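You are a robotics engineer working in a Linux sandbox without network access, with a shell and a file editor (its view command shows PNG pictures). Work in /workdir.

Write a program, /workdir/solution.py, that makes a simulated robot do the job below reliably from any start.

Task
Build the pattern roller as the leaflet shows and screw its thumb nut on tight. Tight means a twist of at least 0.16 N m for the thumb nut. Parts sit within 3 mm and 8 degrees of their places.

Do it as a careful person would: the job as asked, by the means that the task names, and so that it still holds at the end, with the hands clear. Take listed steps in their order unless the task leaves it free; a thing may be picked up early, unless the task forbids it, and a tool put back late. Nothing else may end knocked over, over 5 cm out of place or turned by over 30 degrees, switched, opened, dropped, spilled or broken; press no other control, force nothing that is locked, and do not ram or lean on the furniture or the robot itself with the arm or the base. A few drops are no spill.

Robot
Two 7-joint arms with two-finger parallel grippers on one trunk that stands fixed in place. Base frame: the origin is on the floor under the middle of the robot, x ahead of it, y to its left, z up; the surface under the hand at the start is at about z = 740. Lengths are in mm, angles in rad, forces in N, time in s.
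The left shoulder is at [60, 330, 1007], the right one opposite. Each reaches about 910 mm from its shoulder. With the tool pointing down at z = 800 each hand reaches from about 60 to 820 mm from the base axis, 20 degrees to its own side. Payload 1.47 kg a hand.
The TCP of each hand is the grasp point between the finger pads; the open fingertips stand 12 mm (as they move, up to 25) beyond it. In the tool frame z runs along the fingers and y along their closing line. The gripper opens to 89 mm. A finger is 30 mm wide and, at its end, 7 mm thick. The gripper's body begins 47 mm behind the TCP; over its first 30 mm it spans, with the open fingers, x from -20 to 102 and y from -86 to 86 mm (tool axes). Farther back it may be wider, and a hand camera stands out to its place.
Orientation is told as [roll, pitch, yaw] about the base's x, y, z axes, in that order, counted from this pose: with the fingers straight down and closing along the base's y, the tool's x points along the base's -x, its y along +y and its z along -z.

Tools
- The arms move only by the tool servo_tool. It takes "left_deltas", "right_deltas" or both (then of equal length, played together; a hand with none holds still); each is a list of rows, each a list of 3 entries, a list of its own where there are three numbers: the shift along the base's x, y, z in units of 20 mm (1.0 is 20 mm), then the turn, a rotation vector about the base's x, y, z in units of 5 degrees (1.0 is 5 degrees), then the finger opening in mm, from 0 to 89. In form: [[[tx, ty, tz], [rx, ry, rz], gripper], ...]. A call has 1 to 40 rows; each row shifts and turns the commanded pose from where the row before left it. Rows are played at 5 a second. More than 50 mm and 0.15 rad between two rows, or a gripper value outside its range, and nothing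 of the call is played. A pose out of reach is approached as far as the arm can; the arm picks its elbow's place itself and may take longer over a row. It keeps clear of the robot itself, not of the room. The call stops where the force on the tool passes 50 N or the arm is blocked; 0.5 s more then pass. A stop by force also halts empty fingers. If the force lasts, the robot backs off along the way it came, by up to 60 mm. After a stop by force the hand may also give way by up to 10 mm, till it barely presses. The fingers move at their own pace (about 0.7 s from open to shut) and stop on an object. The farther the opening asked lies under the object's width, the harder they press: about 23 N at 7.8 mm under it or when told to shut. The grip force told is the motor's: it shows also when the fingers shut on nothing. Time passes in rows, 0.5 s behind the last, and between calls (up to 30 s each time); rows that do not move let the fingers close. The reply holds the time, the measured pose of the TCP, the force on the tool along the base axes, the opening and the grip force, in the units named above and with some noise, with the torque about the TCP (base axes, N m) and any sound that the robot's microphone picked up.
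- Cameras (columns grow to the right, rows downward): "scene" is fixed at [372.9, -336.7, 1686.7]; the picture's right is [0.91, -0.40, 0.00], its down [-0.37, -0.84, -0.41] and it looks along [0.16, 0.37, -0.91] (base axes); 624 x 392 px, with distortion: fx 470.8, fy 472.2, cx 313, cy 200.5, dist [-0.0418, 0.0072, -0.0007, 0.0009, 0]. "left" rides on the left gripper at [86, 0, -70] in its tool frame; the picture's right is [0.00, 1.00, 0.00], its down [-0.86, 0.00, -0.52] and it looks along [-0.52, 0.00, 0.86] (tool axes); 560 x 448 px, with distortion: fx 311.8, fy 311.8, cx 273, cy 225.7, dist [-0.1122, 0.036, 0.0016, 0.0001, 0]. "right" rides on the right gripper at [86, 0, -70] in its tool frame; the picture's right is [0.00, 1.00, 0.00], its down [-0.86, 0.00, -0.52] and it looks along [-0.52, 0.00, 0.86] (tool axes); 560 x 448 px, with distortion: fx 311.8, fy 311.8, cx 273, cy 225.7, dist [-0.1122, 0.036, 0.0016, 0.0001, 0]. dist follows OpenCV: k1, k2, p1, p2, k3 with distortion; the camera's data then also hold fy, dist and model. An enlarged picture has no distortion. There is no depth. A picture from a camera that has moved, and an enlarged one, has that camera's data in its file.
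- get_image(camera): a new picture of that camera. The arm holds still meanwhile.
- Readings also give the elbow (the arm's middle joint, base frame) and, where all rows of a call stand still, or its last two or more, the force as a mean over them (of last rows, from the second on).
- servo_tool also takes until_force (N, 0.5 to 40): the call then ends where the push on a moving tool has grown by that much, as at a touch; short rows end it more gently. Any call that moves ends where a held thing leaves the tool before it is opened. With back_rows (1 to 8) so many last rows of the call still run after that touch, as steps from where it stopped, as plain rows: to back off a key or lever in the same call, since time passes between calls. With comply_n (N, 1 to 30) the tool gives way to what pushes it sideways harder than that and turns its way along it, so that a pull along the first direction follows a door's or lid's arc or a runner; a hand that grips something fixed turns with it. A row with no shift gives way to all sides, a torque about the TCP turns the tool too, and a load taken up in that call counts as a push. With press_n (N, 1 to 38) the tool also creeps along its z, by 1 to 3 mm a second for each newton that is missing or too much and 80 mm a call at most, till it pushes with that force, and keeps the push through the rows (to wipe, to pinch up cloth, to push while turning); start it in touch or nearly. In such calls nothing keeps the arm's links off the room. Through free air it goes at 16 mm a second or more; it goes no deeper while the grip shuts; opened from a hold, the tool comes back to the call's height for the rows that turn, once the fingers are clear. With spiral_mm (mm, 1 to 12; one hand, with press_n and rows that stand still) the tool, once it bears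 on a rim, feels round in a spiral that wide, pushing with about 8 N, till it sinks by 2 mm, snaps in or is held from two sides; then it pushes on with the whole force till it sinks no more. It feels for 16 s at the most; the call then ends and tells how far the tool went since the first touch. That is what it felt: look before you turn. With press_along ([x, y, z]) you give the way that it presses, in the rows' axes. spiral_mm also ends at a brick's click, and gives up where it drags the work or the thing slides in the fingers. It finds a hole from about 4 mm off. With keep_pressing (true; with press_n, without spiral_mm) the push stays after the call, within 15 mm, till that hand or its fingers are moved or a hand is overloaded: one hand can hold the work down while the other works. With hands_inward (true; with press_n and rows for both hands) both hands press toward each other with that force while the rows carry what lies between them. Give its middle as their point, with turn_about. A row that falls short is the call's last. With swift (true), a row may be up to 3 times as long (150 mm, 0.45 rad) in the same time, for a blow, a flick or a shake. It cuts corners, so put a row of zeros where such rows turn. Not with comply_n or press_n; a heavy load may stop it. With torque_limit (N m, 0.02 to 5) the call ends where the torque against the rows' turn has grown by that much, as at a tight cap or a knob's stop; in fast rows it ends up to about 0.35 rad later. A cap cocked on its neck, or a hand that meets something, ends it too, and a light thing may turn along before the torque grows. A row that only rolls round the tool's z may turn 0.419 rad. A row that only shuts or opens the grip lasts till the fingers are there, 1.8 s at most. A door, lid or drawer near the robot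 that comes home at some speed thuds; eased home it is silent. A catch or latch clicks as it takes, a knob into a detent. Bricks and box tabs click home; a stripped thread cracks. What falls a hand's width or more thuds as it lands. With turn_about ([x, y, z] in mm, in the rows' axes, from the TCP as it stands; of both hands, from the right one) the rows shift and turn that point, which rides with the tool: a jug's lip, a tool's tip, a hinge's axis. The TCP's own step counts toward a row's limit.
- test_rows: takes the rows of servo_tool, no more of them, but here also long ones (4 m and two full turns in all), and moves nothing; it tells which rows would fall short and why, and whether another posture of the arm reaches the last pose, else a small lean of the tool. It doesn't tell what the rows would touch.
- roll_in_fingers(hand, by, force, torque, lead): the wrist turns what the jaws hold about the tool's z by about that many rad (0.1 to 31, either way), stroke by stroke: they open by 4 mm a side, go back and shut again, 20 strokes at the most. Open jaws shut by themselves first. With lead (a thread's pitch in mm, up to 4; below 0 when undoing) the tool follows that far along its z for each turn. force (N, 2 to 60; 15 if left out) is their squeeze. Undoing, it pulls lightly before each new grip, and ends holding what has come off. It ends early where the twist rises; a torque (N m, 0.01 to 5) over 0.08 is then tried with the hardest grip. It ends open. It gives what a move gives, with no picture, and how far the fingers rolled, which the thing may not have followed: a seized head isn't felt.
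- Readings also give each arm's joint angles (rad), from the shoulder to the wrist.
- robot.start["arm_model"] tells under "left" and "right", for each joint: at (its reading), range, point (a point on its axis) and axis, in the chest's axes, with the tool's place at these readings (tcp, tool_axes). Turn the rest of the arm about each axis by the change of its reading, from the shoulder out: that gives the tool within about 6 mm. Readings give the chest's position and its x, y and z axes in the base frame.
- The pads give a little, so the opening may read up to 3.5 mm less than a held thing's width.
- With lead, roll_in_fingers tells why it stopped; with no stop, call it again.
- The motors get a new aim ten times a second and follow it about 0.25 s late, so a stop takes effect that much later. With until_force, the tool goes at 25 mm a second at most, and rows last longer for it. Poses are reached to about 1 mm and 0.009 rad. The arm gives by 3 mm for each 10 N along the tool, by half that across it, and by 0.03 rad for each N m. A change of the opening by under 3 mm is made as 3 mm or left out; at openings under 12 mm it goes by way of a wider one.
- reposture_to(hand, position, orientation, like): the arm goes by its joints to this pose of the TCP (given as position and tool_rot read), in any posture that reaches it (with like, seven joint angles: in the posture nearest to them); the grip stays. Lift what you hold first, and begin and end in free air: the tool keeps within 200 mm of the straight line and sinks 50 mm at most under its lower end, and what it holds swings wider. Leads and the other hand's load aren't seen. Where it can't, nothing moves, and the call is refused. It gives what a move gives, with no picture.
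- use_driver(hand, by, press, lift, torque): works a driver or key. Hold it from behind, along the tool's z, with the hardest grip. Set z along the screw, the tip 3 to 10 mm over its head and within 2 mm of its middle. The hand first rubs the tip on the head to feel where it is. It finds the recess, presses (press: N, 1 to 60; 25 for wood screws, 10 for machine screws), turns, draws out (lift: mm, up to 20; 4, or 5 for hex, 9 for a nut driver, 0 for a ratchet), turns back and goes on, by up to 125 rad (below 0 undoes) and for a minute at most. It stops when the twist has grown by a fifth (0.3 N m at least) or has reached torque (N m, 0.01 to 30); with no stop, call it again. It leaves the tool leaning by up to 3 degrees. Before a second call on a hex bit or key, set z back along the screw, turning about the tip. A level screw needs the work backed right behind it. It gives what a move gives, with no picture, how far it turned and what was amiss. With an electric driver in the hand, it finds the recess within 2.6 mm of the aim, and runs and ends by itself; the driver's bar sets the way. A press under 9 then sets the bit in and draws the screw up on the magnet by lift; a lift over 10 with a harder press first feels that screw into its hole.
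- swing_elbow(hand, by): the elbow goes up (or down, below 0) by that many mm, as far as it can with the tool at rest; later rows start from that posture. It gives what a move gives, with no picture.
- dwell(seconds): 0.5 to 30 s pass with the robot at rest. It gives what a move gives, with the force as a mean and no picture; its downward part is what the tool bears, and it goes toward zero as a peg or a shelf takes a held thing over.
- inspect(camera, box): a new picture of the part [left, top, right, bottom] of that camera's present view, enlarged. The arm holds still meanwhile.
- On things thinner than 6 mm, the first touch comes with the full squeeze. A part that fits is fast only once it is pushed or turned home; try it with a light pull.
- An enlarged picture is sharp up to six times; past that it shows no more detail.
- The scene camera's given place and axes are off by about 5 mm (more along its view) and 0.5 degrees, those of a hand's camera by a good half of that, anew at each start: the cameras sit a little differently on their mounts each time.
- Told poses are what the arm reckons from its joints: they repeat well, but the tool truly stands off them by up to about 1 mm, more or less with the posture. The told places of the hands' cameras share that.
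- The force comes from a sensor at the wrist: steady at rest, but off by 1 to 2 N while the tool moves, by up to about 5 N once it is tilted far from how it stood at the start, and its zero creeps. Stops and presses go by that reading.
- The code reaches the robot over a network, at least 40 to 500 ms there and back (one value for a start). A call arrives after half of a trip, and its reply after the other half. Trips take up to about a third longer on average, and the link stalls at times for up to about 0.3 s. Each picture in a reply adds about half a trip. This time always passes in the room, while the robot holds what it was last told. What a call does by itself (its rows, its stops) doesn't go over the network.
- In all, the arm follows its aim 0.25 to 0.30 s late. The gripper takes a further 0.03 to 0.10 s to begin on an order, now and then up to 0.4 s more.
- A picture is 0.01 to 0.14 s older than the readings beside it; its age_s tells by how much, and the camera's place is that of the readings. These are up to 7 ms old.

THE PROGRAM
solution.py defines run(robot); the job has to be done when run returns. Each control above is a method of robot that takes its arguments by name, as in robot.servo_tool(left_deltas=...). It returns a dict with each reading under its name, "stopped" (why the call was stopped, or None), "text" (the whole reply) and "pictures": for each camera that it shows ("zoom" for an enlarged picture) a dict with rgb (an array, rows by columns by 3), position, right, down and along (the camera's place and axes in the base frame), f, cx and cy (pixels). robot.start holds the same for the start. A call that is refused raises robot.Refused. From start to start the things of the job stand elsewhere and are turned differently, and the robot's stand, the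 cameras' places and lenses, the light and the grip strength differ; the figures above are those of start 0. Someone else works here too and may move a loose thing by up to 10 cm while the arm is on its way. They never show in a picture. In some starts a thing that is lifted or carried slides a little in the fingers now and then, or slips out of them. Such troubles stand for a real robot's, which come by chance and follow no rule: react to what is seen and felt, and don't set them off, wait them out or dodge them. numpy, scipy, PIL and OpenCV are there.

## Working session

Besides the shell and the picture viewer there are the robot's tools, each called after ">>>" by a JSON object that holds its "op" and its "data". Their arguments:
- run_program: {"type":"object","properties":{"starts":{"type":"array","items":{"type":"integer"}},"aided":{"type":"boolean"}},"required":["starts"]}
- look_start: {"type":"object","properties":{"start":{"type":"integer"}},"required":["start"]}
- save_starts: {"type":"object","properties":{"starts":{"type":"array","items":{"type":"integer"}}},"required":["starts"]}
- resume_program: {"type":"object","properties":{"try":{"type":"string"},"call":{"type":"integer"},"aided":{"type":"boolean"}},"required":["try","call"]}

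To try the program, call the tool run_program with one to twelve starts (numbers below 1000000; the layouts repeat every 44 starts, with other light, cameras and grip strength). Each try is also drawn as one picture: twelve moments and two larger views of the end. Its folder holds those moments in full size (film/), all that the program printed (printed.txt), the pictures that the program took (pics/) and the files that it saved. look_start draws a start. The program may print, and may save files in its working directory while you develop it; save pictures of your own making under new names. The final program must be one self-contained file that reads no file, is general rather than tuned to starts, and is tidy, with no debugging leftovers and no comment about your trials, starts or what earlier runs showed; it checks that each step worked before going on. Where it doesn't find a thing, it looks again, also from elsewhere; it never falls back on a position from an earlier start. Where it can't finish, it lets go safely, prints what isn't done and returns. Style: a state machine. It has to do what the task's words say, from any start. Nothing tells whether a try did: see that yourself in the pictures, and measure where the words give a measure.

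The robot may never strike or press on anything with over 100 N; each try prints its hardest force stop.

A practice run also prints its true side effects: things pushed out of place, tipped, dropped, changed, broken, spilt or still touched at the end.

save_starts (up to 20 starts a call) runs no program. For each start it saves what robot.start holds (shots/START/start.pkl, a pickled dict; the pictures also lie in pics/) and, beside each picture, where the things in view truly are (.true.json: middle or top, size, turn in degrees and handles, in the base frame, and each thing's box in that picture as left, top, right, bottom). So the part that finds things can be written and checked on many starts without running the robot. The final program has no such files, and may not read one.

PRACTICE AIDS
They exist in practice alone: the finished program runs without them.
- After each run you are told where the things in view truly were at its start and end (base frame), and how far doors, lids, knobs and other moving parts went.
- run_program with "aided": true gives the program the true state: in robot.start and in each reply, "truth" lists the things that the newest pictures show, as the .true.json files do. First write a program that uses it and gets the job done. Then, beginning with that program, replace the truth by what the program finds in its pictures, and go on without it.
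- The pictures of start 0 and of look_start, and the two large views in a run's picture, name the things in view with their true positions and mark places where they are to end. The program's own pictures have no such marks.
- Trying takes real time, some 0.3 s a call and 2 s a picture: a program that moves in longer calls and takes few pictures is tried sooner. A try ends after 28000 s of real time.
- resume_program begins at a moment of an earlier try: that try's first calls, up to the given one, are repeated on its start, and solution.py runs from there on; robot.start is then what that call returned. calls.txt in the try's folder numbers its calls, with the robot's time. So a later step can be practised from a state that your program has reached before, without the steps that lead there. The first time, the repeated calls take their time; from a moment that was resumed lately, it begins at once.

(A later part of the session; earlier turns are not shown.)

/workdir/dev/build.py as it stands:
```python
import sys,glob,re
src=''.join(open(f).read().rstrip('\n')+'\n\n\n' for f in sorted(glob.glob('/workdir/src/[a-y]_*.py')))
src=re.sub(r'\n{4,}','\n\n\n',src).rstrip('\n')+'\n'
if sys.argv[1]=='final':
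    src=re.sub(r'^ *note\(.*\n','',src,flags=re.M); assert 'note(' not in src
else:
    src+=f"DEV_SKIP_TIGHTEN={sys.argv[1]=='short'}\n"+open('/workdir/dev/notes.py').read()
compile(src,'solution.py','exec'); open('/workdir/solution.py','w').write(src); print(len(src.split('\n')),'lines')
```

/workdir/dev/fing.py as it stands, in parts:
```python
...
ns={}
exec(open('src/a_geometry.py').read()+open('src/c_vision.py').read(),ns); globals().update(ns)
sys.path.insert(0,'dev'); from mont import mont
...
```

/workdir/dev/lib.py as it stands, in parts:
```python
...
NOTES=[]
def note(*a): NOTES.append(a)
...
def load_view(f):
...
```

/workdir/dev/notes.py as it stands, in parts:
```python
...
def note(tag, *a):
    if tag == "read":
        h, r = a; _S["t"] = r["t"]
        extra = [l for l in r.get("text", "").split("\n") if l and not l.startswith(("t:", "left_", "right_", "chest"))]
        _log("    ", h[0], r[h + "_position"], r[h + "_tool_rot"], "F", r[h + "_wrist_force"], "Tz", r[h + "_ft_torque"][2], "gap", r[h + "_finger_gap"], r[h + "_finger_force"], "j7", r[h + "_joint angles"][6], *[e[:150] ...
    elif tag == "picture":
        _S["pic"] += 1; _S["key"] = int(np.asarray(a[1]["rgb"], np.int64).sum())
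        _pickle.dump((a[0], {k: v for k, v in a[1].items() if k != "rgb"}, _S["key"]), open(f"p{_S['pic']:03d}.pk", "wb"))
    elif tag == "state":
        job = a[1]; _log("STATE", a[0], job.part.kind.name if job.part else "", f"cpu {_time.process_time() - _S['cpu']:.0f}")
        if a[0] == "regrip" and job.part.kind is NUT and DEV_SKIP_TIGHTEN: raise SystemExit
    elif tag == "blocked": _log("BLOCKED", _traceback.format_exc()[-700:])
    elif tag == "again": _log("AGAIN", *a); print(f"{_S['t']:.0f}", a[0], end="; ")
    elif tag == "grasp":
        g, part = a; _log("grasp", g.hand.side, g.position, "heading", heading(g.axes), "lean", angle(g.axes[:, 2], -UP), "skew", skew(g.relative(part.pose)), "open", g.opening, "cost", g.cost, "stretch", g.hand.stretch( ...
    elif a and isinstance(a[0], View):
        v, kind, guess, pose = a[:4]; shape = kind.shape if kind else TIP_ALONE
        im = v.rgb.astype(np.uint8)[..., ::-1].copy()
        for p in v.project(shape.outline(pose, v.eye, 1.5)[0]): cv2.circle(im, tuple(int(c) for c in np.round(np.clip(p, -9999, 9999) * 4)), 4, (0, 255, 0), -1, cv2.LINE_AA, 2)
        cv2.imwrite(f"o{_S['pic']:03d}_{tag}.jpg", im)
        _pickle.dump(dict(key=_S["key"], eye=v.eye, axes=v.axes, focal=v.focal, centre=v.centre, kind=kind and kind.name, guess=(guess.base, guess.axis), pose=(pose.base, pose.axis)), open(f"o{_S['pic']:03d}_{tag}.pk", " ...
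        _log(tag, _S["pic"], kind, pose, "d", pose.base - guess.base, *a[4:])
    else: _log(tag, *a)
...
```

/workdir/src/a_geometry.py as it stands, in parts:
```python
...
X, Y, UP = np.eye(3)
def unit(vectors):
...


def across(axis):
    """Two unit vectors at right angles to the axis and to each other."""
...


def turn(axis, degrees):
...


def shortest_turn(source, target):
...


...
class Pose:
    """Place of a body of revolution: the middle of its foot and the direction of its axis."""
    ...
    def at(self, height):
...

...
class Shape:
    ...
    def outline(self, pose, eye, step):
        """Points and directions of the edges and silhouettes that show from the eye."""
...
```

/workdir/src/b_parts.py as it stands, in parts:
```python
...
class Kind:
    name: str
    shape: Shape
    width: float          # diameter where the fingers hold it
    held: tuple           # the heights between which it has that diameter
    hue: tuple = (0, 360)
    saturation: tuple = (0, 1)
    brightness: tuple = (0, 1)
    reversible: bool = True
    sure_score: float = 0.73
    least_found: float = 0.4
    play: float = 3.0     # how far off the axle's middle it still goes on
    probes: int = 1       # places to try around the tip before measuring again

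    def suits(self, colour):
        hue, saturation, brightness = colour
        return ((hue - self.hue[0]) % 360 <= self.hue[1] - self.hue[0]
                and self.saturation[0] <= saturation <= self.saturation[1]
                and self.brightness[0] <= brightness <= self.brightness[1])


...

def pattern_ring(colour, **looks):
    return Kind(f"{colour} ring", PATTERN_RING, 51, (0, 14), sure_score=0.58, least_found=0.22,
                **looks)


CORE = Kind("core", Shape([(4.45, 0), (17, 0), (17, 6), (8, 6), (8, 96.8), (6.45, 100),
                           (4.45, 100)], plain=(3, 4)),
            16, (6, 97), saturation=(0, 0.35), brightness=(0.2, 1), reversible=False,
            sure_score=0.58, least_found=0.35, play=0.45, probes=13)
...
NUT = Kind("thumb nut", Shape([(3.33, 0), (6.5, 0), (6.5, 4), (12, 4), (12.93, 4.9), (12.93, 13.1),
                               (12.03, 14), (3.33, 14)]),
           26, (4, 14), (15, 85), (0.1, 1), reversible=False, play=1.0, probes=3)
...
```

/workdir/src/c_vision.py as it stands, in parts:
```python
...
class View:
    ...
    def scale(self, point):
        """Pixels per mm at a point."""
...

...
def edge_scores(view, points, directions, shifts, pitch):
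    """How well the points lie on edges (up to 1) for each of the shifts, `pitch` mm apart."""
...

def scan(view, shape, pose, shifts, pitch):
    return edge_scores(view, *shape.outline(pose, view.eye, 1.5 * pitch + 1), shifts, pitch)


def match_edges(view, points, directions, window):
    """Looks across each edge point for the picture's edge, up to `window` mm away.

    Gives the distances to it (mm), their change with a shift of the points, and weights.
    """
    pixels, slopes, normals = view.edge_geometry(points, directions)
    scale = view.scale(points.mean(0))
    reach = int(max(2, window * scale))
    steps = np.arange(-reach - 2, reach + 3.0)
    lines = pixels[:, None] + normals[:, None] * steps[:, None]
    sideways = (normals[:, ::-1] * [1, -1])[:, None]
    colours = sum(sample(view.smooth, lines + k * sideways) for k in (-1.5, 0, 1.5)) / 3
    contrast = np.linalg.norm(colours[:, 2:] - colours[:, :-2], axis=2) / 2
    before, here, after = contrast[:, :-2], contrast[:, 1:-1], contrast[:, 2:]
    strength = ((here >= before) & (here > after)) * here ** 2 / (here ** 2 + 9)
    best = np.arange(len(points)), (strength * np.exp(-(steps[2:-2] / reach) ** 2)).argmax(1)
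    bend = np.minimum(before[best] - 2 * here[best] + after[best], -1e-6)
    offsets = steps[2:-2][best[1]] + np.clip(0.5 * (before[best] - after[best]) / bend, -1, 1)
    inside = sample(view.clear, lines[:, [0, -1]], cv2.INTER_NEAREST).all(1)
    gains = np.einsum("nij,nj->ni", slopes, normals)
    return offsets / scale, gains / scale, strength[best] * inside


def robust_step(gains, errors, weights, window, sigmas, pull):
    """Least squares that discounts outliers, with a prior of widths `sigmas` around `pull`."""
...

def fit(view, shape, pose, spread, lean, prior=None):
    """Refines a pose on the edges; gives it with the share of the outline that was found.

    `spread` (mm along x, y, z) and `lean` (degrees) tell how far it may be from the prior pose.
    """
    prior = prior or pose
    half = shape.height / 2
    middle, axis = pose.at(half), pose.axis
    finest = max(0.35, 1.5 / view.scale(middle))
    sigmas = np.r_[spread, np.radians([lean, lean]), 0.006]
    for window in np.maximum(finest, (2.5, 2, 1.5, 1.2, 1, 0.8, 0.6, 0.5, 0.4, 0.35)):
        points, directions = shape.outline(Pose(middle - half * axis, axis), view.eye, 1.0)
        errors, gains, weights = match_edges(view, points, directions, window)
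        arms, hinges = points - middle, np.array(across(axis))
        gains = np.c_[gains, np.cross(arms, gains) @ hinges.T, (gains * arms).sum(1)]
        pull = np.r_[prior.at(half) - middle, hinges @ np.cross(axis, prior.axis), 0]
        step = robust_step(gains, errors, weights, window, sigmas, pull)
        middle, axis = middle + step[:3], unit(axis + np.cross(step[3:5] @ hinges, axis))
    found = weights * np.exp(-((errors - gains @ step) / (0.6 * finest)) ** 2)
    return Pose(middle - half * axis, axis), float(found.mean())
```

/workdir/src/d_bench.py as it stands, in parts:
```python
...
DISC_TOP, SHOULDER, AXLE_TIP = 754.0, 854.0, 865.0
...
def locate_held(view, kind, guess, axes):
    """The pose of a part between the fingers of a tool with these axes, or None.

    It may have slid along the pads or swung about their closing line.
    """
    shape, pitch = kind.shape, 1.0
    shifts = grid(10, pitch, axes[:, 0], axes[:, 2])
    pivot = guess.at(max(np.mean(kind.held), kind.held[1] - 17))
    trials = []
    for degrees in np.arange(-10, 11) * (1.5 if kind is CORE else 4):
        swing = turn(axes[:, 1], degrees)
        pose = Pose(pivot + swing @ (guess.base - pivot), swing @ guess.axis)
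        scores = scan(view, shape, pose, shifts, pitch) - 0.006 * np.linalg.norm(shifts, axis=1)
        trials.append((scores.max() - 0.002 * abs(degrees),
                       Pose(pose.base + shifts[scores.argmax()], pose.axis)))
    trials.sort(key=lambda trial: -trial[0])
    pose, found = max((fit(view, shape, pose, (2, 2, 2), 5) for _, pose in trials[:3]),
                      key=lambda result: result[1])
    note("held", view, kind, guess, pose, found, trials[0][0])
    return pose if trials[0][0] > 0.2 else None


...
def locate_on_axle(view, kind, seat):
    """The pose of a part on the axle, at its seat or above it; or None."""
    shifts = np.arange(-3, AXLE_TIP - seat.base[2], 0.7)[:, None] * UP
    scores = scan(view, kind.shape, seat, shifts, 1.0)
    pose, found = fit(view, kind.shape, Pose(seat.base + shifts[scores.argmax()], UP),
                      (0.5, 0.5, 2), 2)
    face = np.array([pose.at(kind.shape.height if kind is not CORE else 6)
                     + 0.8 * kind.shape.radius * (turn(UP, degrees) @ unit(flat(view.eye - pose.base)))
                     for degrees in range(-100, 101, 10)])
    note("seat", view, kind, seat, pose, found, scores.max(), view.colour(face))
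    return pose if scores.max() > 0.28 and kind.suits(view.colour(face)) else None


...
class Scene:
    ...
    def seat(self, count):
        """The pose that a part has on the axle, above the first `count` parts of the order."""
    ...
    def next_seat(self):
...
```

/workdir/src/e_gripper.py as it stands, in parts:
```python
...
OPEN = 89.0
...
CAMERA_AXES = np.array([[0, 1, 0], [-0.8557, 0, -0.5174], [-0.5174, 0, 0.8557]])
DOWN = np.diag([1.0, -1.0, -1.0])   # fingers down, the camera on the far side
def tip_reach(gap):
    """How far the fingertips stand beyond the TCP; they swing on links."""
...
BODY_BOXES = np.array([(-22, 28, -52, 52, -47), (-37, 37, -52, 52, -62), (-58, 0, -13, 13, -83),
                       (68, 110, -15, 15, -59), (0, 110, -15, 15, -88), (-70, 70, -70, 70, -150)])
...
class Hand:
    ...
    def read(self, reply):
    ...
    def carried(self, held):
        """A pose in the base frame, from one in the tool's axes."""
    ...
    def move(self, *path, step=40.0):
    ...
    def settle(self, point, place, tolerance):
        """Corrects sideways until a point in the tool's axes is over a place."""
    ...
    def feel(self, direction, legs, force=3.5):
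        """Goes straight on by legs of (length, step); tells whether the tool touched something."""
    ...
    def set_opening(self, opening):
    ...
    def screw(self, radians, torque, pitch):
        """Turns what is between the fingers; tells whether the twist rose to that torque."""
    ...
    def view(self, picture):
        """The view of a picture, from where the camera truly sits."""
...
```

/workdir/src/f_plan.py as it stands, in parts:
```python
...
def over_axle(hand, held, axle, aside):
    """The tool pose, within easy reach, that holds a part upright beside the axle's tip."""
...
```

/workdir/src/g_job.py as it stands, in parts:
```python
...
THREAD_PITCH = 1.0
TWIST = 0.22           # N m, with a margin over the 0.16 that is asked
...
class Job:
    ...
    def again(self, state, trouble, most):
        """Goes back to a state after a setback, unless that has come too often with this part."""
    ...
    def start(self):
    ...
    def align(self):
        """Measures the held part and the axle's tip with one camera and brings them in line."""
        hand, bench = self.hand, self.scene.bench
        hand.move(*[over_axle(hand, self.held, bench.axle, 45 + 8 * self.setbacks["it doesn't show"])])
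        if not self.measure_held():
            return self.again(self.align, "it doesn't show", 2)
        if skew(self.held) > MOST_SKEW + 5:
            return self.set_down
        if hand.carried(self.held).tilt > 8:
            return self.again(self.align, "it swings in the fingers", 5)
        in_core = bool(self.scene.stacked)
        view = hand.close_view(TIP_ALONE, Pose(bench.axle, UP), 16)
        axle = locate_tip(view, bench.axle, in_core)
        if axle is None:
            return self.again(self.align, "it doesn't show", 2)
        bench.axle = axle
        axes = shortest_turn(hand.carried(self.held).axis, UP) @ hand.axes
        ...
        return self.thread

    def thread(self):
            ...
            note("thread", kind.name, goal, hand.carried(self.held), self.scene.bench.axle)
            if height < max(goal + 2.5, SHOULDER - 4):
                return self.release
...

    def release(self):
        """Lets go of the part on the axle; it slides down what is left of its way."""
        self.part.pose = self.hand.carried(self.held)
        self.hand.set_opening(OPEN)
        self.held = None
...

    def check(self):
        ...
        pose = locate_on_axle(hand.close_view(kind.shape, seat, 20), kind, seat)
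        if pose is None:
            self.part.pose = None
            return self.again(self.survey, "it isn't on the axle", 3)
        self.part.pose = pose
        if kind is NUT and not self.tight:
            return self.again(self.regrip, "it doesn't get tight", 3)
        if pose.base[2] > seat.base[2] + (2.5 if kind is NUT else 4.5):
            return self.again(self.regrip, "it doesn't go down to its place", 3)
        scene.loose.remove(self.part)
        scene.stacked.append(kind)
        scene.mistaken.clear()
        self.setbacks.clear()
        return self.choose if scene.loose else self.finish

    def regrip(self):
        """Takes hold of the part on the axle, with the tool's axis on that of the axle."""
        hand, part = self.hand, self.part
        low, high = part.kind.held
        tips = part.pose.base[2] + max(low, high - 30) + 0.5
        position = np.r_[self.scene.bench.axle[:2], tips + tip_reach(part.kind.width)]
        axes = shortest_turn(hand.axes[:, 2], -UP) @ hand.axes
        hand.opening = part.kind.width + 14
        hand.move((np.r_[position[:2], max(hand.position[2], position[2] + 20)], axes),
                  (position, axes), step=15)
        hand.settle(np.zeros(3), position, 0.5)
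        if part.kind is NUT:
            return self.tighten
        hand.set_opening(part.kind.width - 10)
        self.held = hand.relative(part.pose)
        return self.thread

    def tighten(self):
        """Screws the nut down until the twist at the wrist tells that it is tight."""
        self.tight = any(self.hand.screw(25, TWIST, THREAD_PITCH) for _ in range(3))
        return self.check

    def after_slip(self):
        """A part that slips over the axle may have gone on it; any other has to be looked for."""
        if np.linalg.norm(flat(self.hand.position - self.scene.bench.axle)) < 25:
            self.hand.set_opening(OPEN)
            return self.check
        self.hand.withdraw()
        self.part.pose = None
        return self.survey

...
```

View /workdir/view/m1.png

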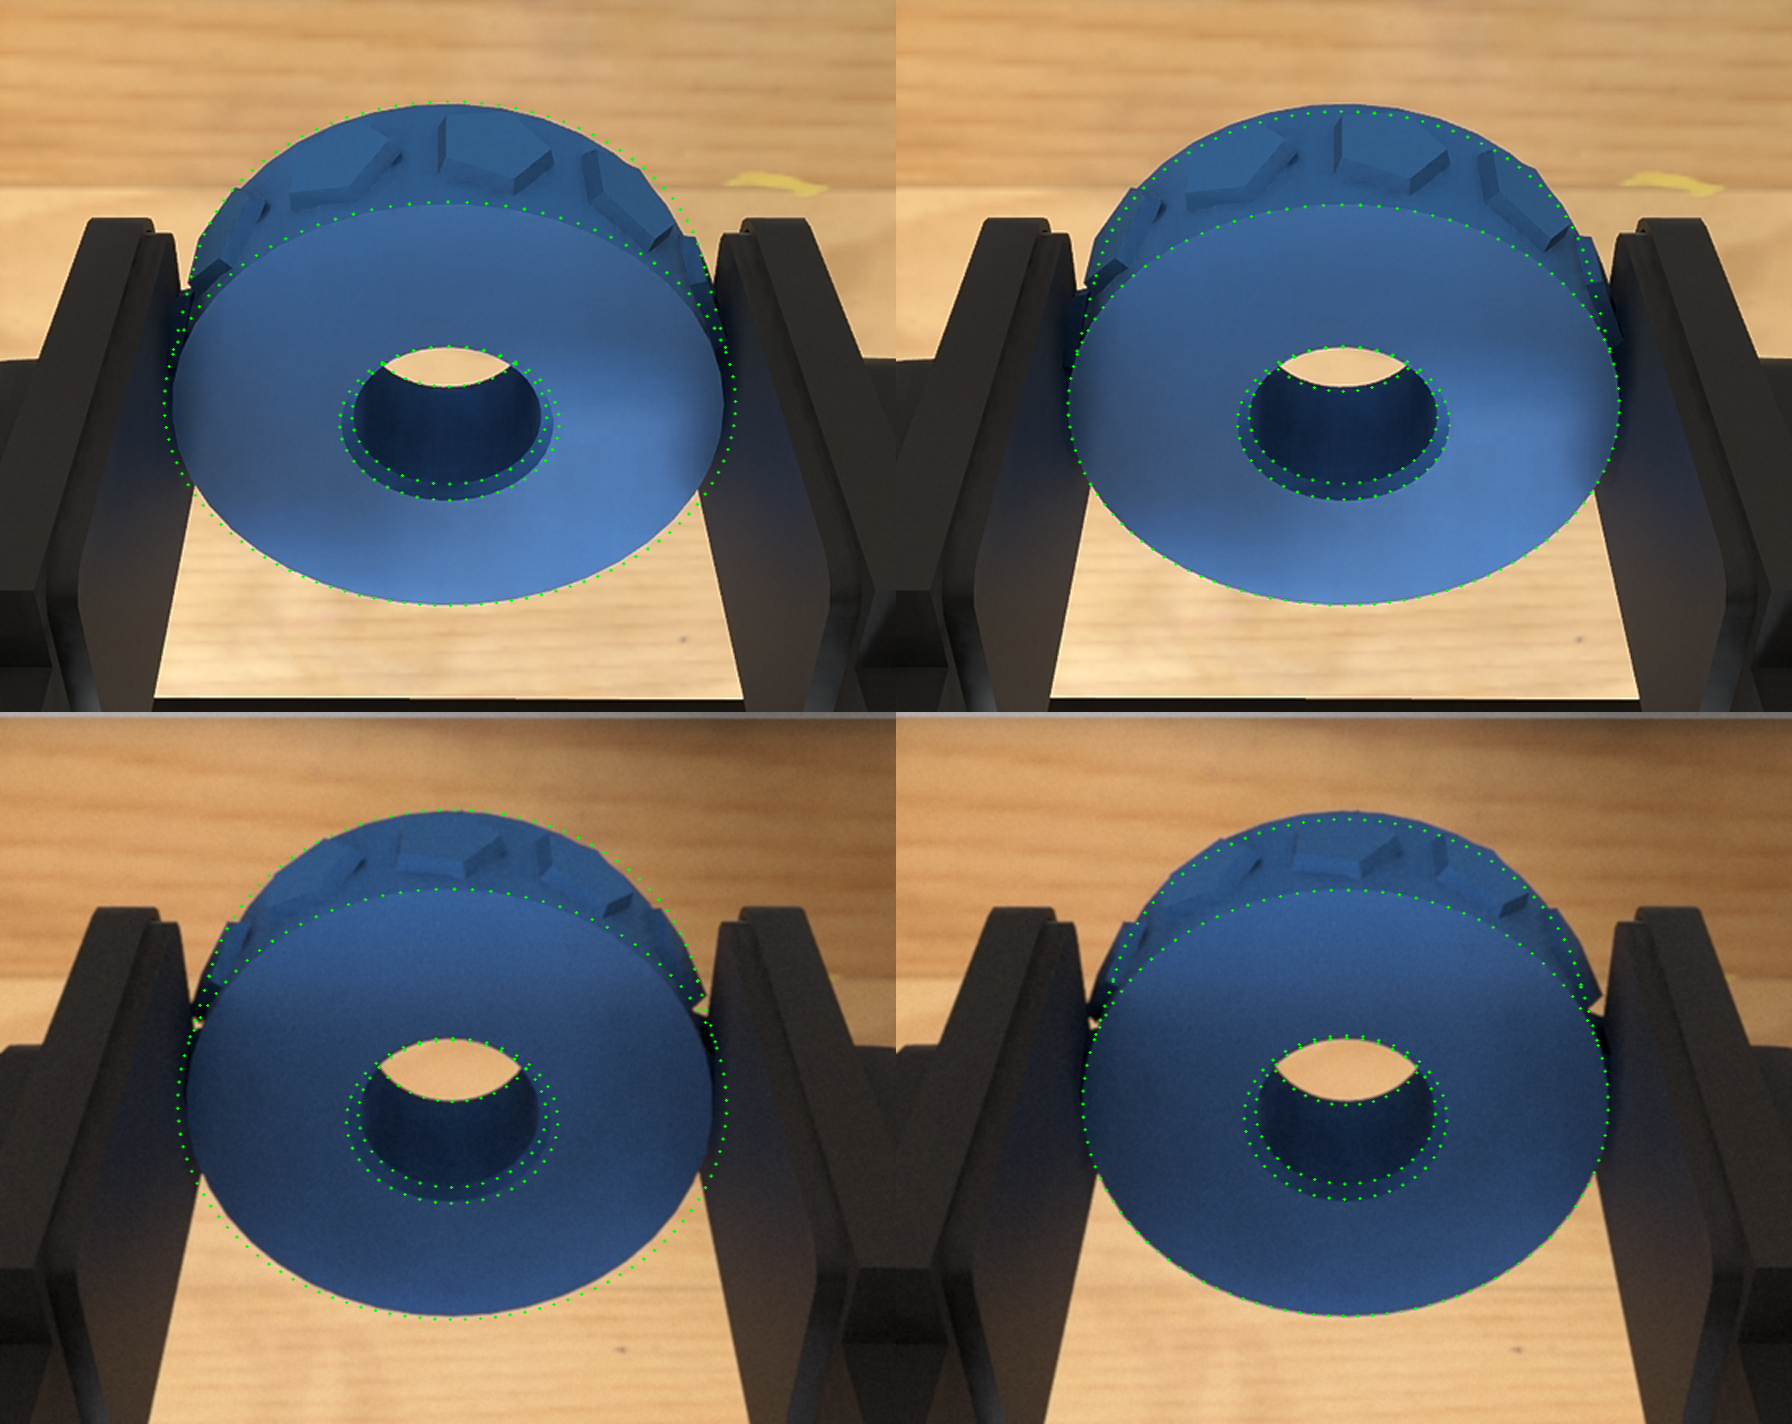

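```bash
cd /workdir; python - <<'E'
s=open('src/c_vision.py').read()
a=s.index("def scan("); b=s.index("def match_edges")
s=s[:a]+'''def narrowed(view, points, pose, share):
    """The points of a body that is squeezed by that share from the picture's left and right."""
    return points - share * np.outer((points - pose.base) @ view.axes[0], view.axes[0])


def scan(view, shape, pose, shifts, pitch, squeeze=0.0):
    points, directions = shape.outline(pose, view.eye, 1.5 * pitch + 1)
    return edge_scores(view, narrowed(view, points, pose, squeeze), directions, shifts, pitch)


'''+s[b:]
a=s.index("def fit(")
s=s[:a]+'''def fit(view, shape, start, spread, lean, squeeze=0.0):
    """Refines a pose on the edges; gives it with the share of the outline that was found.

    `spread` (mm along x, y, z) and `lean` (degrees) tell how far it may be from the start,
    `squeeze` by about what share the body is narrowed.
    """
    half = shape.height / 2
    middle, axis, share = start.at(half), start.axis, squeeze
    finest = max(0.35, 1.5 / view.scale(middle))
    sigmas = np.r_[spread, np.radians([lean, lean]), squeeze / 2 + 1e-6, 0.006]
    for window in np.maximum(finest, (2.5, 2, 1.5, 1.2, 1, 0.8, 0.6, 0.5, 0.4, 0.35)):
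        pose = Pose(middle - half * axis, axis)
        points, directions = shape.outline(pose, view.eye, 1.0)
        points = narrowed(view, points, pose, share)
        errors, gains, weights = match_edges(view, points, directions, window)
        arms, hinges = points - middle, np.array(across(axis))
        gains = np.c_[gains, np.cross(arms, gains) @ hinges.T,
                      -(gains @ view.axes[0]) * (arms @ view.axes[0]), (gains * arms).sum(1)]
        pull = np.r_[start.at(half) - middle, hinges @ np.cross(axis, start.axis), squeeze - share, 0]
        step = robust_step(gains, errors, weights, window, sigmas, pull)
        middle, axis = middle + step[:3], unit(axis + np.cross(step[3:5] @ hinges, axis))
        share += step[5]
    found = weights * np.exp(-((errors - gains @ step) / (0.6 * finest)) ** 2)
    note("share", share) if squeeze else None
    return Pose(middle - half * axis, axis), float(found.mean())
'''
open('src/c_vision.py','w').write(s)
s=open('src/b_parts.py').read()
s=s.replace('''    play: float''','''    squeeze: float = 0.0  # the share by which the grip narrows it
    play: float''')
s=s.replace('''                **looks)''','''                squeeze=0.03, **looks)''')
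open('src/b_parts.py','w').write(s)
s=open('src/d_bench.py').read()
s=s.replace('''        scores = scan(view, shape, pose, shifts, pitch) - 0.006 * np.linalg.norm(shifts, axis=1)
''','''        scores = scan(view, shape, pose, shifts, pitch, kind.squeeze)
        scores -= 0.01 * np.linalg.norm(shifts, axis=1)
''')
s=s.replace("fit(view, shape, pose, (2, 2, 2), 5) for _, pose in trials[:3])","fit(view, shape, pose, (2, 2, 2), 5, kind.squeeze) for _, pose in trials[:3])")
s=s.replace('''    """The pose of a part on the axle, at its seat or above it; or None."""
    shifts = np.arange(-3, AXLE_TIP - seat.base[2], 0.7)[:, None] * UP
''','''    """The pose of a part on the axle, at its seat or a little above it; or None."""
    shifts = np.arange(-3, 10, 0.5)[:, None] * UP
''')
open('src/d_bench.py','w').write(s)
E
python dev/t7.py | head -11;  python - <<'E'
import sys; sys.path.insert(0,'/workdir/dev')
from lib import *
for f in sorted(glob.glob('runs/011_start*/o022_held.pk')):
    v,k,g,p=load_view(f); R=v.axes.T@CAMERA_AXES; p=locate_held(v,k,g,R); print(f,p.base-g.base,p.axis*57.3,NOTES[-1][-2:],NOTES[-2])
E
```

```text
{'left': array([ 1.64, -1.14,  1.05]), 'right': array([-5.26,  2.13,  1.93])}
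runs/011_start0/o022_held.pk [-0.48  0.18 -0.37] [ 0.08  0.15 57.3 ] (0.8720891414542631, np.float64(0.8912659287452698)) ('share', np.float64(0.029920652122590315))
runs/011_start2/o022_held.pk [-0.05 -0.55  0.06] [ 0.24  0.14 57.3 ] (0.8294478238855398, np.float64(0.8066390156745911)) ('share', np.float64(0.02953978918162664))
runs/011_start5/o022_held.pk [ 0.03  0.2  -0.18] [-0.19 -0.15 57.3 ] (0.8410335563804395, np.float64(0.8376253843307495)) ('share', np.float64(0.032396504527249785))
runs/011_start9/o022_held.pk [-0.85  0.25 -1.17] [ 0.18  0.17 57.3 ] (0.7920189581036178, np.float64(0.7438984513282776)) ('share', np.float64(0.03166718756284043))Traceback (most recent call last):
  File "/workdir/dev/t7.py", line 10, in <module>
    locate_held(v,k,g,d['R']); _,_,p,q,s=NOTES[-1]
                               ^^^^^^^^^
ValueError: too many values to unpack (expected 5)
```

```bash
cd /workdir; python - <<'E'
s=open('src/c_vision.py').read()
s=s.replace('''    note("share", share) if squeeze else None\n''','')
open('src/c_vision.py','w').write(s)
s=open('src/g_job.py').read()
s=s.replace("if height < max(goal + 2.5, SHOULDER - 4):","if height < max(goal + 2.5, SHOULDER - 8):")
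s=s.replace("hand.move(*[over_axle(hand, self.held, bench.axle, 45 + 8 * self.setbacks[\"it doesn't show\"])])","hand.move(over_axle(hand, self.held, bench.axle, 45 + 8 * self.setbacks[\"it doesn't show\"]))")
s=s.replace('''        self.part.pose = self.hand.carried(self.held)
        self.hand.set_opening(OPEN)''','''        self.hand.set_opening(OPEN)''')
a=s.index("        if pose is None:\n            self.part.pose = None\n            return self.again(self.survey, \"it isn't on"); b=s.index("    def after_slip")
s=s[:a]+'''        self.part.pose = pose
        if kind is NUT and pose and not (self.tight and pose.base[2] < seat.base[2] + 2.5):
            return self.again(self.tighten, "it doesn't get tight in its place", 3)
        if pose and pose.base[2] < seat.base[2] + 4.5:
            scene.loose.remove(self.part)
            scene.stacked.append(kind)
            scene.mistaken.clear()
            self.setbacks.clear()
            return self.choose if scene.loose else self.finish
        self.part.pose = None
        trouble = "it isn't in its place on the axle"
        may_stick = kind.reversible and self.setbacks[trouble] % 3 < 2
        return self.again(self.press_down if may_stick else self.survey, trouble, 8)

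    def press_down(self):
        """Frees a ring that has caught on the core, with a fingertip on either side of the core."""
        hand, seat = self.hand, self.scene.next_seat()
        axes = turn(UP, 90 * (self.setbacks["it isn't in its place on the axle"] % 3 - 1)
                    * -hand.outward) @ DOWN
        hand.opening = CORE.width + 6
        hand.move((np.r_[seat.base[:2], hand.position[2]], axes))
        lowest = max(seat.at(self.part.kind.shape.height)[2] + tip_reach(hand.opening),
                     AXLE_TIP + BODY_BOXES[0, 4] + 4)
        hand.feel(-UP, [(hand.position[2] - lowest, 2.5)], force=8)
        hand.set_opening(OPEN)
        return self.check

    def tighten(self):
        """Takes the nut with the tool on its axis and screws it down until the twist is there."""
        hand = self.hand
        tips = self.part.pose.base[2] + NUT.held[0] - 1
        position = np.r_[self.scene.bench.axle[:2], tips + tip_reach(NUT.width)]
        axes = shortest_turn(hand.axes[:, 2], -UP) @ hand.axes
        hand.opening = NUT.width + 14
        hand.move((np.r_[position[:2], hand.position[2]], axes), (position, axes), step=15)
        hand.settle(np.zeros(3), position, 0.5)
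        self.tight = any(hand.screw(25, TWIST, THREAD_PITCH) for _ in range(3))
        return self.check

'''+s[b:]
open('src/g_job.py','w').write(s)
s=open('dev/notes.py').read()
s=s.replace('a[0] == "regrip" and job.part.kind is NUT','a[0] == "tighten"').replace('''if l and not l.startswith(("t:", "left_", "right_", "chest"))]''','''if l and not l.startswith(("t:", "left_", "right_", "chest")) and "joints allow" not in l]''').replace("*[e[:150] for e in extra]","*[e.replace('the force on the tool changed by as much as was asked','TOUCH').split('; the commanded')[0][:150] for e in extra]")
open('dev/notes.py','w').write(s)
E
python dev/build.py short
```

```text
1566 lines
```

>>> {"op": "run_program", "data": {"starts": [0,2,5,9,1], "aided": true}}

```text
start 0: the program ran to its end; ended at 397 s after 225 calls; force stops 0; side effects: none; picture: runs/012_start0/film.png
truly, at the start (base frame, mm): roller core middle [505.0, 202.0, 799.0], turned 125.0 degrees; blue pattern ring middle [663.0, 82.0, 756.0], turned -128.0 degrees; wooden spacer middle [698.0, -278.0, 753.0], turned 145.0 degrees; black pattern ring middle [615.0, 167.0, 756.0], turned 144.0 degrees; wooden spacer middle [703.0, -92.0, 753.0], turned -81.0 degrees; orange pattern ring middle [575.0, -220.0, 756.0], turned -90.0 degrees; wooden spacer middle [498.0, -92.0, 753.0], turned 135.0 degrees; pink pattern ring middle [578.0, 75.0, 756.0], turned -174.0 degrees; end collar middle [731.0, 165.0, 753.0], turned -160.0 degrees; thumb nut middle [511.0, 105.0, 756.0], turned -82.0 degrees; grey work board middle [605.0, 0.0, 755.0], turned -90.0 degrees; pattern roller frame middle [617.0, 0.0, 807.0], turned -90.0 degrees
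truly, at the end (base frame, mm): roller core middle [535.0, -1.0, 804.0], turned 126.0 degrees; blue pattern ring middle [535.0, -1.0, 767.0], turned -129.0 degrees; black pattern ring middle [535.0, -1.0, 790.0], turned 142.0 degrees; orange pattern ring middle [535.0, -1.0, 813.0], turned -90.0 degrees; pink pattern ring middle [535.0, -1.0, 835.0], turned 116.0 degrees; end collar middle [535.0, -1.0, 847.0], turned 170.0 degrees; thumb nut middle [534.0, 0.0, 867.0], turned -78.0 degrees; pattern roller frame middle [616.0, 0.0, 807.0], turned -90.0 degrees; grey work board middle [605.0, 0.0, 755.0], turned -90.0 degrees; leaflet middle [879.0, -12.0, 873.0], turned -89.0 degrees
397 it doesn't get tight in its place; skipped tightening

start 2: the program ran to its end; ended at 654 s after 392 calls; force stops 0; side effects: none; picture: runs/012_start2/film.png
truly, at the start (base frame, mm): roller core middle [484.0, -91.0, 799.0], turned -30.0 degrees; blue pattern ring middle [703.0, -39.0, 756.0], turned 74.0 degrees; wooden spacer middle [503.0, -197.0, 753.0], turned 165.0 degrees; black pattern ring middle [613.0, 223.0, 756.0], turned 85.0 degrees; wooden spacer middle [660.0, -160.0, 753.0], turned -90.0 degrees; orange pattern ring middle [583.0, -132.0, 756.0], turned 82.0 degrees; wooden spacer middle [509.0, 116.0, 753.0], turned -55.0 degrees; pink pattern ring middle [645.0, 118.0, 756.0], turned -17.0 degrees; end collar middle [710.0, 202.0, 753.0], turned -32.0 degrees; thumb nut middle [455.0, 298.0, 749.0], turned -9.0 degrees; grey work board middle [605.0, 50.0, 755.0], turned -90.0 degrees; pattern roller frame middle [616.0, 50.0, 807.0], turned -90.0 degrees
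truly, at the end (base frame, mm): blue pattern ring middle [535.0, 50.0, 767.0], turned 76.0 degrees; black pattern ring middle [536.0, 51.0, 790.0], turned 85.0 degrees; orange pattern ring middle [535.0, 51.0, 813.0], turned 81.0 degrees; pink pattern ring middle [536.0, 50.0, 835.0], turned 33.0 degrees; end collar middle [536.0, 50.0, 847.0], turned -32.0 degrees; thumb nut middle [535.0, 51.0, 867.0], turned -8.0 degrees
160 it has moved; 161 it keeps moving; 189 it doesn't go on the axle; 335 it doesn't go on the axle; 405 it isn't in its place on the axle; 457 there is no room to grasp it; 461 there is no room to grasp it; 464 it wasn't where it seemed to be; 497 it wasn't found; 546 it wasn't found; 586 it wasn't found; 647 there is no room to grasp it; 650 there is no room to grasp it; Stopped at the thumb nut: there is no room to grasp it.
Not done: thumb nut

start 5: the program ran to its end; ended at 331 s after 220 calls; force stops 0; side effects: none; picture: runs/012_start5/film.png
truly, at the start (base frame, mm): roller core middle [549.0, -102.0, 799.0], turned 158.0 degrees; blue pattern ring middle [622.0, -99.0, 756.0], turned -66.0 degrees; wooden spacer middle [646.0, -186.0, 753.0], turned 77.0 degrees; black pattern ring middle [625.0, 260.0, 756.0], turned -90.0 degrees; wooden spacer middle [679.0, 159.0, 753.0], turned 54.0 degrees; orange pattern ring middle [776.0, -113.0, 756.0], turned -16.0 degrees; wooden spacer middle [507.0, 35.0, 750.0], turned 159.0 degrees; pink pattern ring middle [765.0, 158.0, 756.0], turned 162.0 degrees; end collar middle [752.0, 244.0, 753.0], turned -114.0 degrees; thumb nut middle [524.0, 134.0, 756.0], turned 150.0 degrees; grey work board middle [655.0, 50.0, 755.0], turned -90.0 degrees; pattern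 roller frame middle [666.0, 50.0, 807.0], turned -90.0 degrees
truly, at the end (base frame, mm): roller core middle [585.0, 50.0, 804.0], turned 159.0 degrees; blue pattern ring middle [585.0, 50.0, 767.0], turned -69.0 degrees; black pattern ring middle [586.0, 51.0, 790.0], turned -87.0 degrees; orange pattern ring middle [586.0, 50.0, 813.0], turned -26.0 degrees; pink pattern ring middle [585.0, 50.0, 835.0], turned 157.0 degrees; end collar middle [585.0, 50.0, 847.0], turned -113.0 degrees; thumb nut middle [585.0, 50.0, 867.0], turned 149.0 degrees; pattern roller frame middle [667.0, 50.0, 807.0], turned -90.0 degrees; grey work board middle [655.0, 50.0, 755.0], turned -90.0 degrees; leaflet middle [926.0, 64.0, 873.0], turned -90.0 degrees
331 it doesn't get tight in its place; skipped tightening

start 9: the program ran to its end; ended at 383 s after 230 calls; force stops 0; side effects: none; picture: runs/012_start9/film.png
truly, at the start (base frame, mm): roller core middle [544.0, -59.0, 799.0], turned -160.0 degrees; blue pattern ring middle [758.0, -169.0, 756.0], turned 1.0 degrees; wooden spacer middle [598.0, -107.0, 753.0], turned 89.0 degrees; black pattern ring middle [625.0, 260.0, 756.0], turned -90.0 degrees; wooden spacer middle [669.0, 175.0, 753.0], turned -169.0 degrees; orange pattern ring middle [625.0, -170.0, 756.0], turned -90.0 degrees; wooden spacer middle [561.0, -189.0, 753.0], turned -115.0 degrees; pink pattern ring middle [771.0, 148.0, 756.0], turned -147.0 degrees; end collar middle [754.0, 270.0, 753.0], turned -68.0 degrees; thumb nut middle [530.0, 215.0, 756.0], turned 67.0 degrees; grey work board middle [655.0, 50.0, 755.0], turned -90.0 degrees; pattern roller frame middle [666.0, 50.0, 807.0], turned -90.0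 degrees
truly, at the end (base frame, mm): roller core middle [585.0, 51.0, 804.0], turned -161.0 degrees; blue pattern ring middle [585.0, 51.0, 767.0], turned 0.0 degrees; black pattern ring middle [584.0, 51.0, 790.0], turned -89.0 degrees; orange pattern ring middle [585.0, 51.0, 813.0], turned -90.0 degrees; pink pattern ring middle [584.0, 51.0, 835.0], turned -147.0 degrees; end collar middle [585.0, 50.0, 847.0], turned -69.0 degrees; thumb nut middle [584.0, 51.0, 867.0], turned 69.0 degrees; pattern roller frame middle [666.0, 51.0, 807.0], turned -90.0 degrees; grey work board middle [655.0, 50.0, 755.0], turned -90.0 degrees; leaflet middle [930.0, 47.0, 873.0], turned -90.0 degrees
383 it doesn't get tight in its place; skipped tightening

start 1: the program ran to its end; ended at 465 s after 249 calls; force stops 0; side effects: none; picture: runs/012_start1/film.png
truly, at the start (base frame, mm): roller core middle [448.0, 19.0, 752.0], turned 91.0 degrees; blue pattern ring middle [745.0, 54.0, 756.0], turned 51.0 degrees; wooden spacer middle [568.0, 20.0, 753.0], turned -123.0 degrees; black pattern ring middle [625.0, 160.0, 756.0], turned -90.0 degrees; wooden spacer middle [764.0, -254.0, 753.0], turned -121.0 degrees; orange pattern ring middle [625.0, -202.0, 756.0], turned -118.0 degrees; wooden spacer middle [548.0, -196.0, 753.0], turned 89.0 degrees; pink pattern ring middle [748.0, 140.0, 756.0], turned 62.0 degrees; end collar middle [638.0, 59.0, 753.0], turned 12.0 degrees; thumb nut middle [613.0, 223.0, 756.0], turned 31.0 degrees; grey work board middle [655.0, -50.0, 755.0], turned -90.0 degrees; pattern roller frame middle [667.0, -50.0, 807.0], turned -90.0 degrees
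truly, at the end (base frame, mm): roller core middle [586.0, -51.0, 804.0], turned 141.0 degrees; blue pattern ring middle [586.0, -51.0, 767.0], turned 61.0 degrees; orange pattern ring middle [586.0, -51.0, 813.0], turned -118.0 degrees; pink pattern ring middle [585.0, -51.0, 835.0], turned 64.0 degrees; end collar middle [586.0, -51.0, 847.0], turned 13.0 degrees; thumb nut middle [585.0, -50.0, 867.0], turned 31.0 degrees; pattern roller frame middle [667.0, -50.0, 807.0], turned -90.0 degrees; grey work board middle [655.0, -50.0, 755.0], turned -90.0 degrees; leaflet middle [917.0, -70.0, 873.0], turned -93.0 degrees
106 it can't be grasped straight; 175 it doesn't go on the axle; 464 it doesn't get tight in its place; skipped tightening
```

```bash
cd /workdir; cat > dev/sum.py <<'E'
import sys,re,glob
# per-run summary of scores
for run in sys.argv[1:]:
    print('==',run); cur=''
    L=open(run+'/log.txt').read().split('\n'); out=[]
    for l in L:
        w=l.split()
        if len(w)<2: continue
        if w[1]=='STATE':
            if w[2]=='look': out.append('\n  '+w[0]+' '+w[3][:5])
            if w[2] in('survey','set_down','press_down','after_slip','after_block','tighten','give_up'): out.append(w[2].upper())
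        elif w[1] in('locate','confirm','held','tip','seat'):
            m=re.search(r't(\d+) d \[(.*?)\] (\S+) (.*)',l); d=[float(v) for v in m.group(2).split()]
            rest=m.group(4).split()
            if w[1]=='locate': out.append(f"L{w[2]}:{m.group(3)[1:]}"+(f" t{m.group(1)}" if m.group(1)!='0' else ''))
            elif w[1]=='confirm': out.append(f"C:{m.group(3)[1:]}/{rest[0][1:]}")
            elif w[1]=='held': out.append(f"H{w[2]}:{m.group(3)[1:]}/{rest[0][1:]}({d[0]:.1f},{d[2]:.1f},t{m.group(1)})")
            elif w[1]=='tip': out.append(f"T:{rest[0][1:]}")
            else: out.append(f"S{w[2]}:{m.group(3)[1:]}/{rest[0][1:]}({d[2]:.1f})")
        elif w[1]=='grasp':
            m=re.search(r'heading (\S+) lean (\S+) skew (\S+) open (\S+)',l); out.append(f"G{w[2][0]}({float(m.group(1)):.0f},{float(m.group(2)):.0f},{float(m.group(3)):.0f})")
        elif w[1]=='thread':
            m=re.search(r' (\S+) P\[(.*?)\]',l); out.append(f"th{float(m.group(2).split()[2])-float(m.group(1)):+.1f}")
        elif w[1]=='AGAIN': out.append('!!'+' '.join(w[2:]))
        elif re.search(r'sound|thud|crack|click|left the tool|rolled',l): out.append('<'+l.split('j7')[-1][6:150]+'>')
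    print(' '.join(out))
E
python dev/sum.py runs/012_start*
```

```text
== runs/012_start0
SURVEY 
  39.9 core L14:.81 Gl(-0,0,0) C:.78/.83 H16:.80/.57(-0.7,-0.7,t0) T:.68 th-0.9 S18:.72/.60(-0.7) 
  89.2 blue L20:.78 Gl(0,0,0) C:.81/.86 H22:.87/.86(0.1,-0.3,t0) T:.56 th-3.1 S24:.59/.60(-0.9) 
  121.1 space L26:.82 Gr(0,0,0) C:.86/.77 H28:.80/.67(0.1,1.5,t1) T:.51 th-2.1 S30:.67/.62(0.7) 
  157.3 black L32:.82 Gl(-0,0,0) C:.76/.71 H34:.84/.81(-0.0,-0.3,t0) T:.54 th-1.8 S36:.57/.52(-0.1) 
  194.3 space L38:.81 Gr(-0,0,0) C:.86/.83 H40:.80/.68(0.9,1.3,t0) T:.64 th+0.2 S42:.67/.60(0.2) 
  233.2 orang L44:.74 Gr(-0,0,0) C:.77/.81 H46:.84/.81(0.0,0.9,t0) T:.52 th+0.7 S48:.61/.57(-0.1) 
  265.9 space L50:.81 Gr(0,0,0) C:.85/.77 H52:.81/.67(0.2,1.7,t0) T:.52 th+1.5 S54:.60/.44(-0.8) 
  297.6 pink L56:.72 Gl(70,0,0) C:.72/.82 H58:.85/.90(-0.5,-0.4,t0) T:.52 th-0.6 S60:.63/.65(-0.8) 
  335.9 end L62:.85 Gl(30,0,0) C:.93/.93 H64:.84/.71(-0.3,-0.1,t0) T:.51 th-0.6 S66:.84/.77(-1.7) 
  367.3 thumb L68:.83 Gl(0,0,0) C:.83/.90 H70:.78/.66(0.1,0.2,t2) T:.52 th+0.5 S72:.81/.82(6.6) !!it doesn't get tight in its place 1 TIGHTEN
== runs/012_start1
SURVEY 
  40.9 core L14:.84 t95 Gl(-0,53,42) C:.92/.86 SET_DOWN H16:.76/.84(0.8,-0.1,t42) Gl(60,42,114) !!it can't be grasped straight 1 
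  106.4 core L18:.85 Gl(0,0,0) C:.68/.79 H20:.77/.76(-0.4,-0.4,t0) T:.63 th-0.7 S22:.77/.63(-0.5) 
  145.7 blue L24:.75 Gl(-10,10,10) C:.77/.79 H26:.82/.84(-0.3,-0.9,t0) T:.48 th+53.1 !!it doesn't go on the axle 1 H28:.82/.85(0.1,0.2,t0) T:.54 th-1.2 S30:.60/.59(-1.2) 
  190.0 space L32:.82 Gr(0,0,0) C:.86/.87 H34:.82/.70(0.1,0.6,t0) T:.54 th-1.5 S36:.65/.57(0.7) 
  226.5 black L38:.79 Gl(-20,0,0) C:.74/.74 H40:.82/.76(-0.4,-0.4,t1) T:.49 th+8.1 S42:.56/.33(-1.4) 
  263.6 space L44:.85 Gl(-40,0,0) C:.89/.85 H46:.84/.72(-0.6,0.1,t0) T:.49 th-1.3 S48:.63/.60(-0.7) 
  296.8 orang L50:.71 Gr(-0,0,0) C:.78/.81 H52:.84/.85(-0.2,-0.1,t0) T:.52 th-0.5 S54:.57/.57(-0.8) 
  333.5 space L56:.82 Gr(0,6,6) C:.84/.81 H58:.82/.71(-0.4,0.2,t0) T:.61 th-0.6 S60:.59/.50(-1.3) 
  366.7 pink L62:.59 t7 Gl(-2,7,0) C:.37/.56 H64:.80/.64(-5.3,-6.9,t6) T:.55 th-0.2 S66:.63/.67(-0.6) 
  403.6 end L68:.88 Gl(-0,0,0) C:.94/.95 H70:.83/.68(-0.5,-0.2,t0) T:.55 th-0.8 S72:.84/.77(-1.5) 
  433.9 thumb L74:.83 Gl(-0,0,0) C:.78/.82 H76:.79/.76(-0.4,-0.4,t0) T:.54 th-0.2 S78:.83/.55(5.8) !!it doesn't get tight in its place 1 TIGHTEN
== runs/012_start2
SURVEY 
  37.7 core L14:.82 Gr(0,0,0) C:.61/.78 H16:.72/.71(0.5,-0.6,t0) T:.69 th-0.2 S18:.62/.59(-0.0) 
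  82.8 blue L20:.75 Gr(-0,6,6) C:.78/.80 H22:.82/.85(-0.0,-0.2,t0) T:.52 th-2.3 S24:.59/.62(-0.1) 
  114.7 space L26:.81 Gr(-0,0,0) C:.86/.89 H28:.81/.72(-0.2,3.7,t1) T:.51 th-3.0 S30:.64/.64(1.2) 
  147.1 black L32:.71 Gl(0,0,0) C:.15/.10 !!it has moved 1 
  159.7 black !!it keeps moving 1 
  161.2 black L36:.72 Gl(-0,0,0) C:.71/.73 H38:.81/.85(-0.8,-0.8,t0) T:.42 th+50.9 !!it doesn't go on the axle 1 H40:.80/.87(-0.0,0.0,t0) T:.52 th-1.8 S42:.49/.47(-2.1) 
  203.1 space L44:.83 Gl(80,0,0) C:.84/.85 H46:.84/.77(-0.4,0.6,t1) T:.50 th-0.8 S48:.63/.55(-0.8) 
  236.3 orang L50:.73 Gr(-0,0,0) C:.77/.84 H52:.83/.86(0.6,0.2,t0) T:.45 th+0.1 S54:.59/.58(-0.6) 
  271.1 space L56:.80 Gr(-0,0,0) C:.83/.79 H58:.85/.77(0.1,0.8,t1) T:.51 th+0.3 S60:.58/.50(-0.7) 
  302.6 pink L62:.66 Gl(-50,0,0) C:.65/.80 H64:.83/.91(0.1,-0.6,t0) T:.52 th+20.5 !!it doesn't go on the axle 1 H66:.82/.91(0.1,0.1,t0) T:.51 th-0.8 S68:.58/.58(-1.9) 
  347.7 end L70:.85 Gl(0,0,0) C:.87/.92 H72:.86/.75(-0.5,-0.4,t1) T:.52 th-0.7 S74:.80/.75(-1.2) 
  376.5 thumb L76:.82 t18 Gl(-1,18,0) C:.79/.89 H78:.79/.79(-0.8,-0.2,t1) T:.42 th+0.0 S80:.79/.82(6.2) !!it isn't in its place on the axle 1 SURVEY 
  437.2 thumb L94:.60 t91 !!there is no room to grasp it 1 
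  457.4 thumb L96:.45 t90 !!there is no room to grasp it 2 
  460.7 thumb L98:.47 t93 !!it wasn't where it seemed to be 1 SURVEY !!it wasn't found 1 SURVEY !!it wasn't found 2 SURVEY !!it wasn't found 3 SURVEY 
  629.0 thumb L148:.41 t77 !!there is no room to grasp it 3 
  646.9 thumb L150:.56 t91 !!there is no room to grasp it 4 GIVE_UP
== runs/012_start5
SURVEY 
  33.6 core L14:.71 Gr(-0,0,0) C:.53/.82 H16:.71/.79(-0.2,-0.5,t0) T:.52 th-0.5 S18:.71/.65(-0.9) 
  73.7 blue L20:.73 Gr(-0,0,0) C:.81/.84 H22:.83/.85(-0.1,-0.1,t0) T:.65 th-2.2 S24:.61/.51(-0.5) 
  102.0 space L26:.88 t24 Gl(0,24,0) C:.90/.89 H28:.81/.72(0.1,0.4,t1) T:.57 th-1.4 S30:.63/.61(-0.5) 
  132.9 black L32:.73 Gl(0,0,0) C:.72/.73 H34:.78/.77(-0.2,-0.2,t0) T:.55 th-2.1 S36:.51/.47(-1.0) 
  161.9 space L38:.85 Gr(0,0,0) C:.84/.86 H40:.80/.69(0.1,0.4,t1) T:.49 th-0.1 S42:.63/.55(-0.4) 
  194.0 orang L44:.66 Gr(10,14,14) C:.76/.76 H46:.81/.78(0.1,0.1,t0) T:.55 th-0.1 S48:.58/.60(-0.0) 
  222.5 space L50:.85 Gl(0,0,0) C:.83/.84 H52:.82/.61(-0.2,0.3,t1) T:.56 th-0.3 S54:.55/.41(-0.6) 
  253.5 pink L56:.46 t10 Gl(5,10,0) C:.47/.66 H58:.76/.67(-2.7,-4.8,t3) T:.55 th+0.5 S60:.59/.61(-0.1) 
  280.3 end L62:.86 Gl(0,0,0) C:.88/.89 H64:.82/.68(-0.5,-0.0,t0) T:.52 th-0.4 S66:.79/.76(-0.6) 
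  307.0 thumb L68:.84 Gl(-0,0,0) C:.80/.88 H70:.78/.80(-0.2,0.2,t0) T:.51 th+0.3 S72:.83/.88(6.4) !!it doesn't get tight in its place 1 TIGHTEN
== runs/012_start9
SURVEY 
  37.9 core L14:.88 Gr(-0,0,0) C:.67/.76 H16:.72/.70(-0.2,-0.8,t0) T:.66 th-1.1 S18:.73/.62(-1.6) 
  82.9 blue L20:.75 Gr(-0,6,6) C:.73/.78 H22:.79/.66(0.1,-0.8,t0) T:.53 th-1.3 S24:.59/.57(-0.4) 
  116.9 space L26:.84 Gr(0,0,0) C:.84/.86 H28:.79/.61(-0.5,-0.0,t1) T:.45 th-2.2 S30:.61/.63(-1.1) 
  148.3 black L32:.83 Gl(-0,0,0) C:.78/.74 H34:.78/.78(0.5,0.0,t0) T:.50 th-1.4 S36:.58/.46(0.8) 
  183.8 space L38:.84 Gr(-20,0,0) C:.84/.80 H40:.77/.62(-1.1,-0.1,t1) T:.52 th-0.9 S42:.63/.61(-1.3) 
  219.0 orang L44:.73 Gr(0,0,0) C:.76/.78 H46:.80/.73(-0.5,-0.8,t0) T:.49 th-1.0 S48:.58/.58(-1.8) 
  251.0 space L50:.87 Gl(-0,0,0) C:.92/.89 H52:.81/.54(0.5,1.1,t1) T:.59 th-0.1 S54:.62/.53(-1.2) 
  285.5 pink L56:.65 Gl(0,6,6) C:.33/.70 H58:.77/.73(-2.9,-6.1,t0) T:.56 th+0.6 S60:.64/.67(0.6) 
  315.8 end L62:.88 Gl(-0,0,0) C:.97/.91 H64:.85/.74(0.1,0.6,t0) T:.59 th-0.2 S66:.86/.81(0.1) 
  345.3 thumb L68:.82 Gl(-0,0,0) C:.80/.87 H70:.78/.77(0.2,0.2,t1) T:.66 th+3.5 th+3.8 th+0.2 S72:.80/.48(7.4) !!it doesn't get tight in its place 1 TIGHTEN
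```

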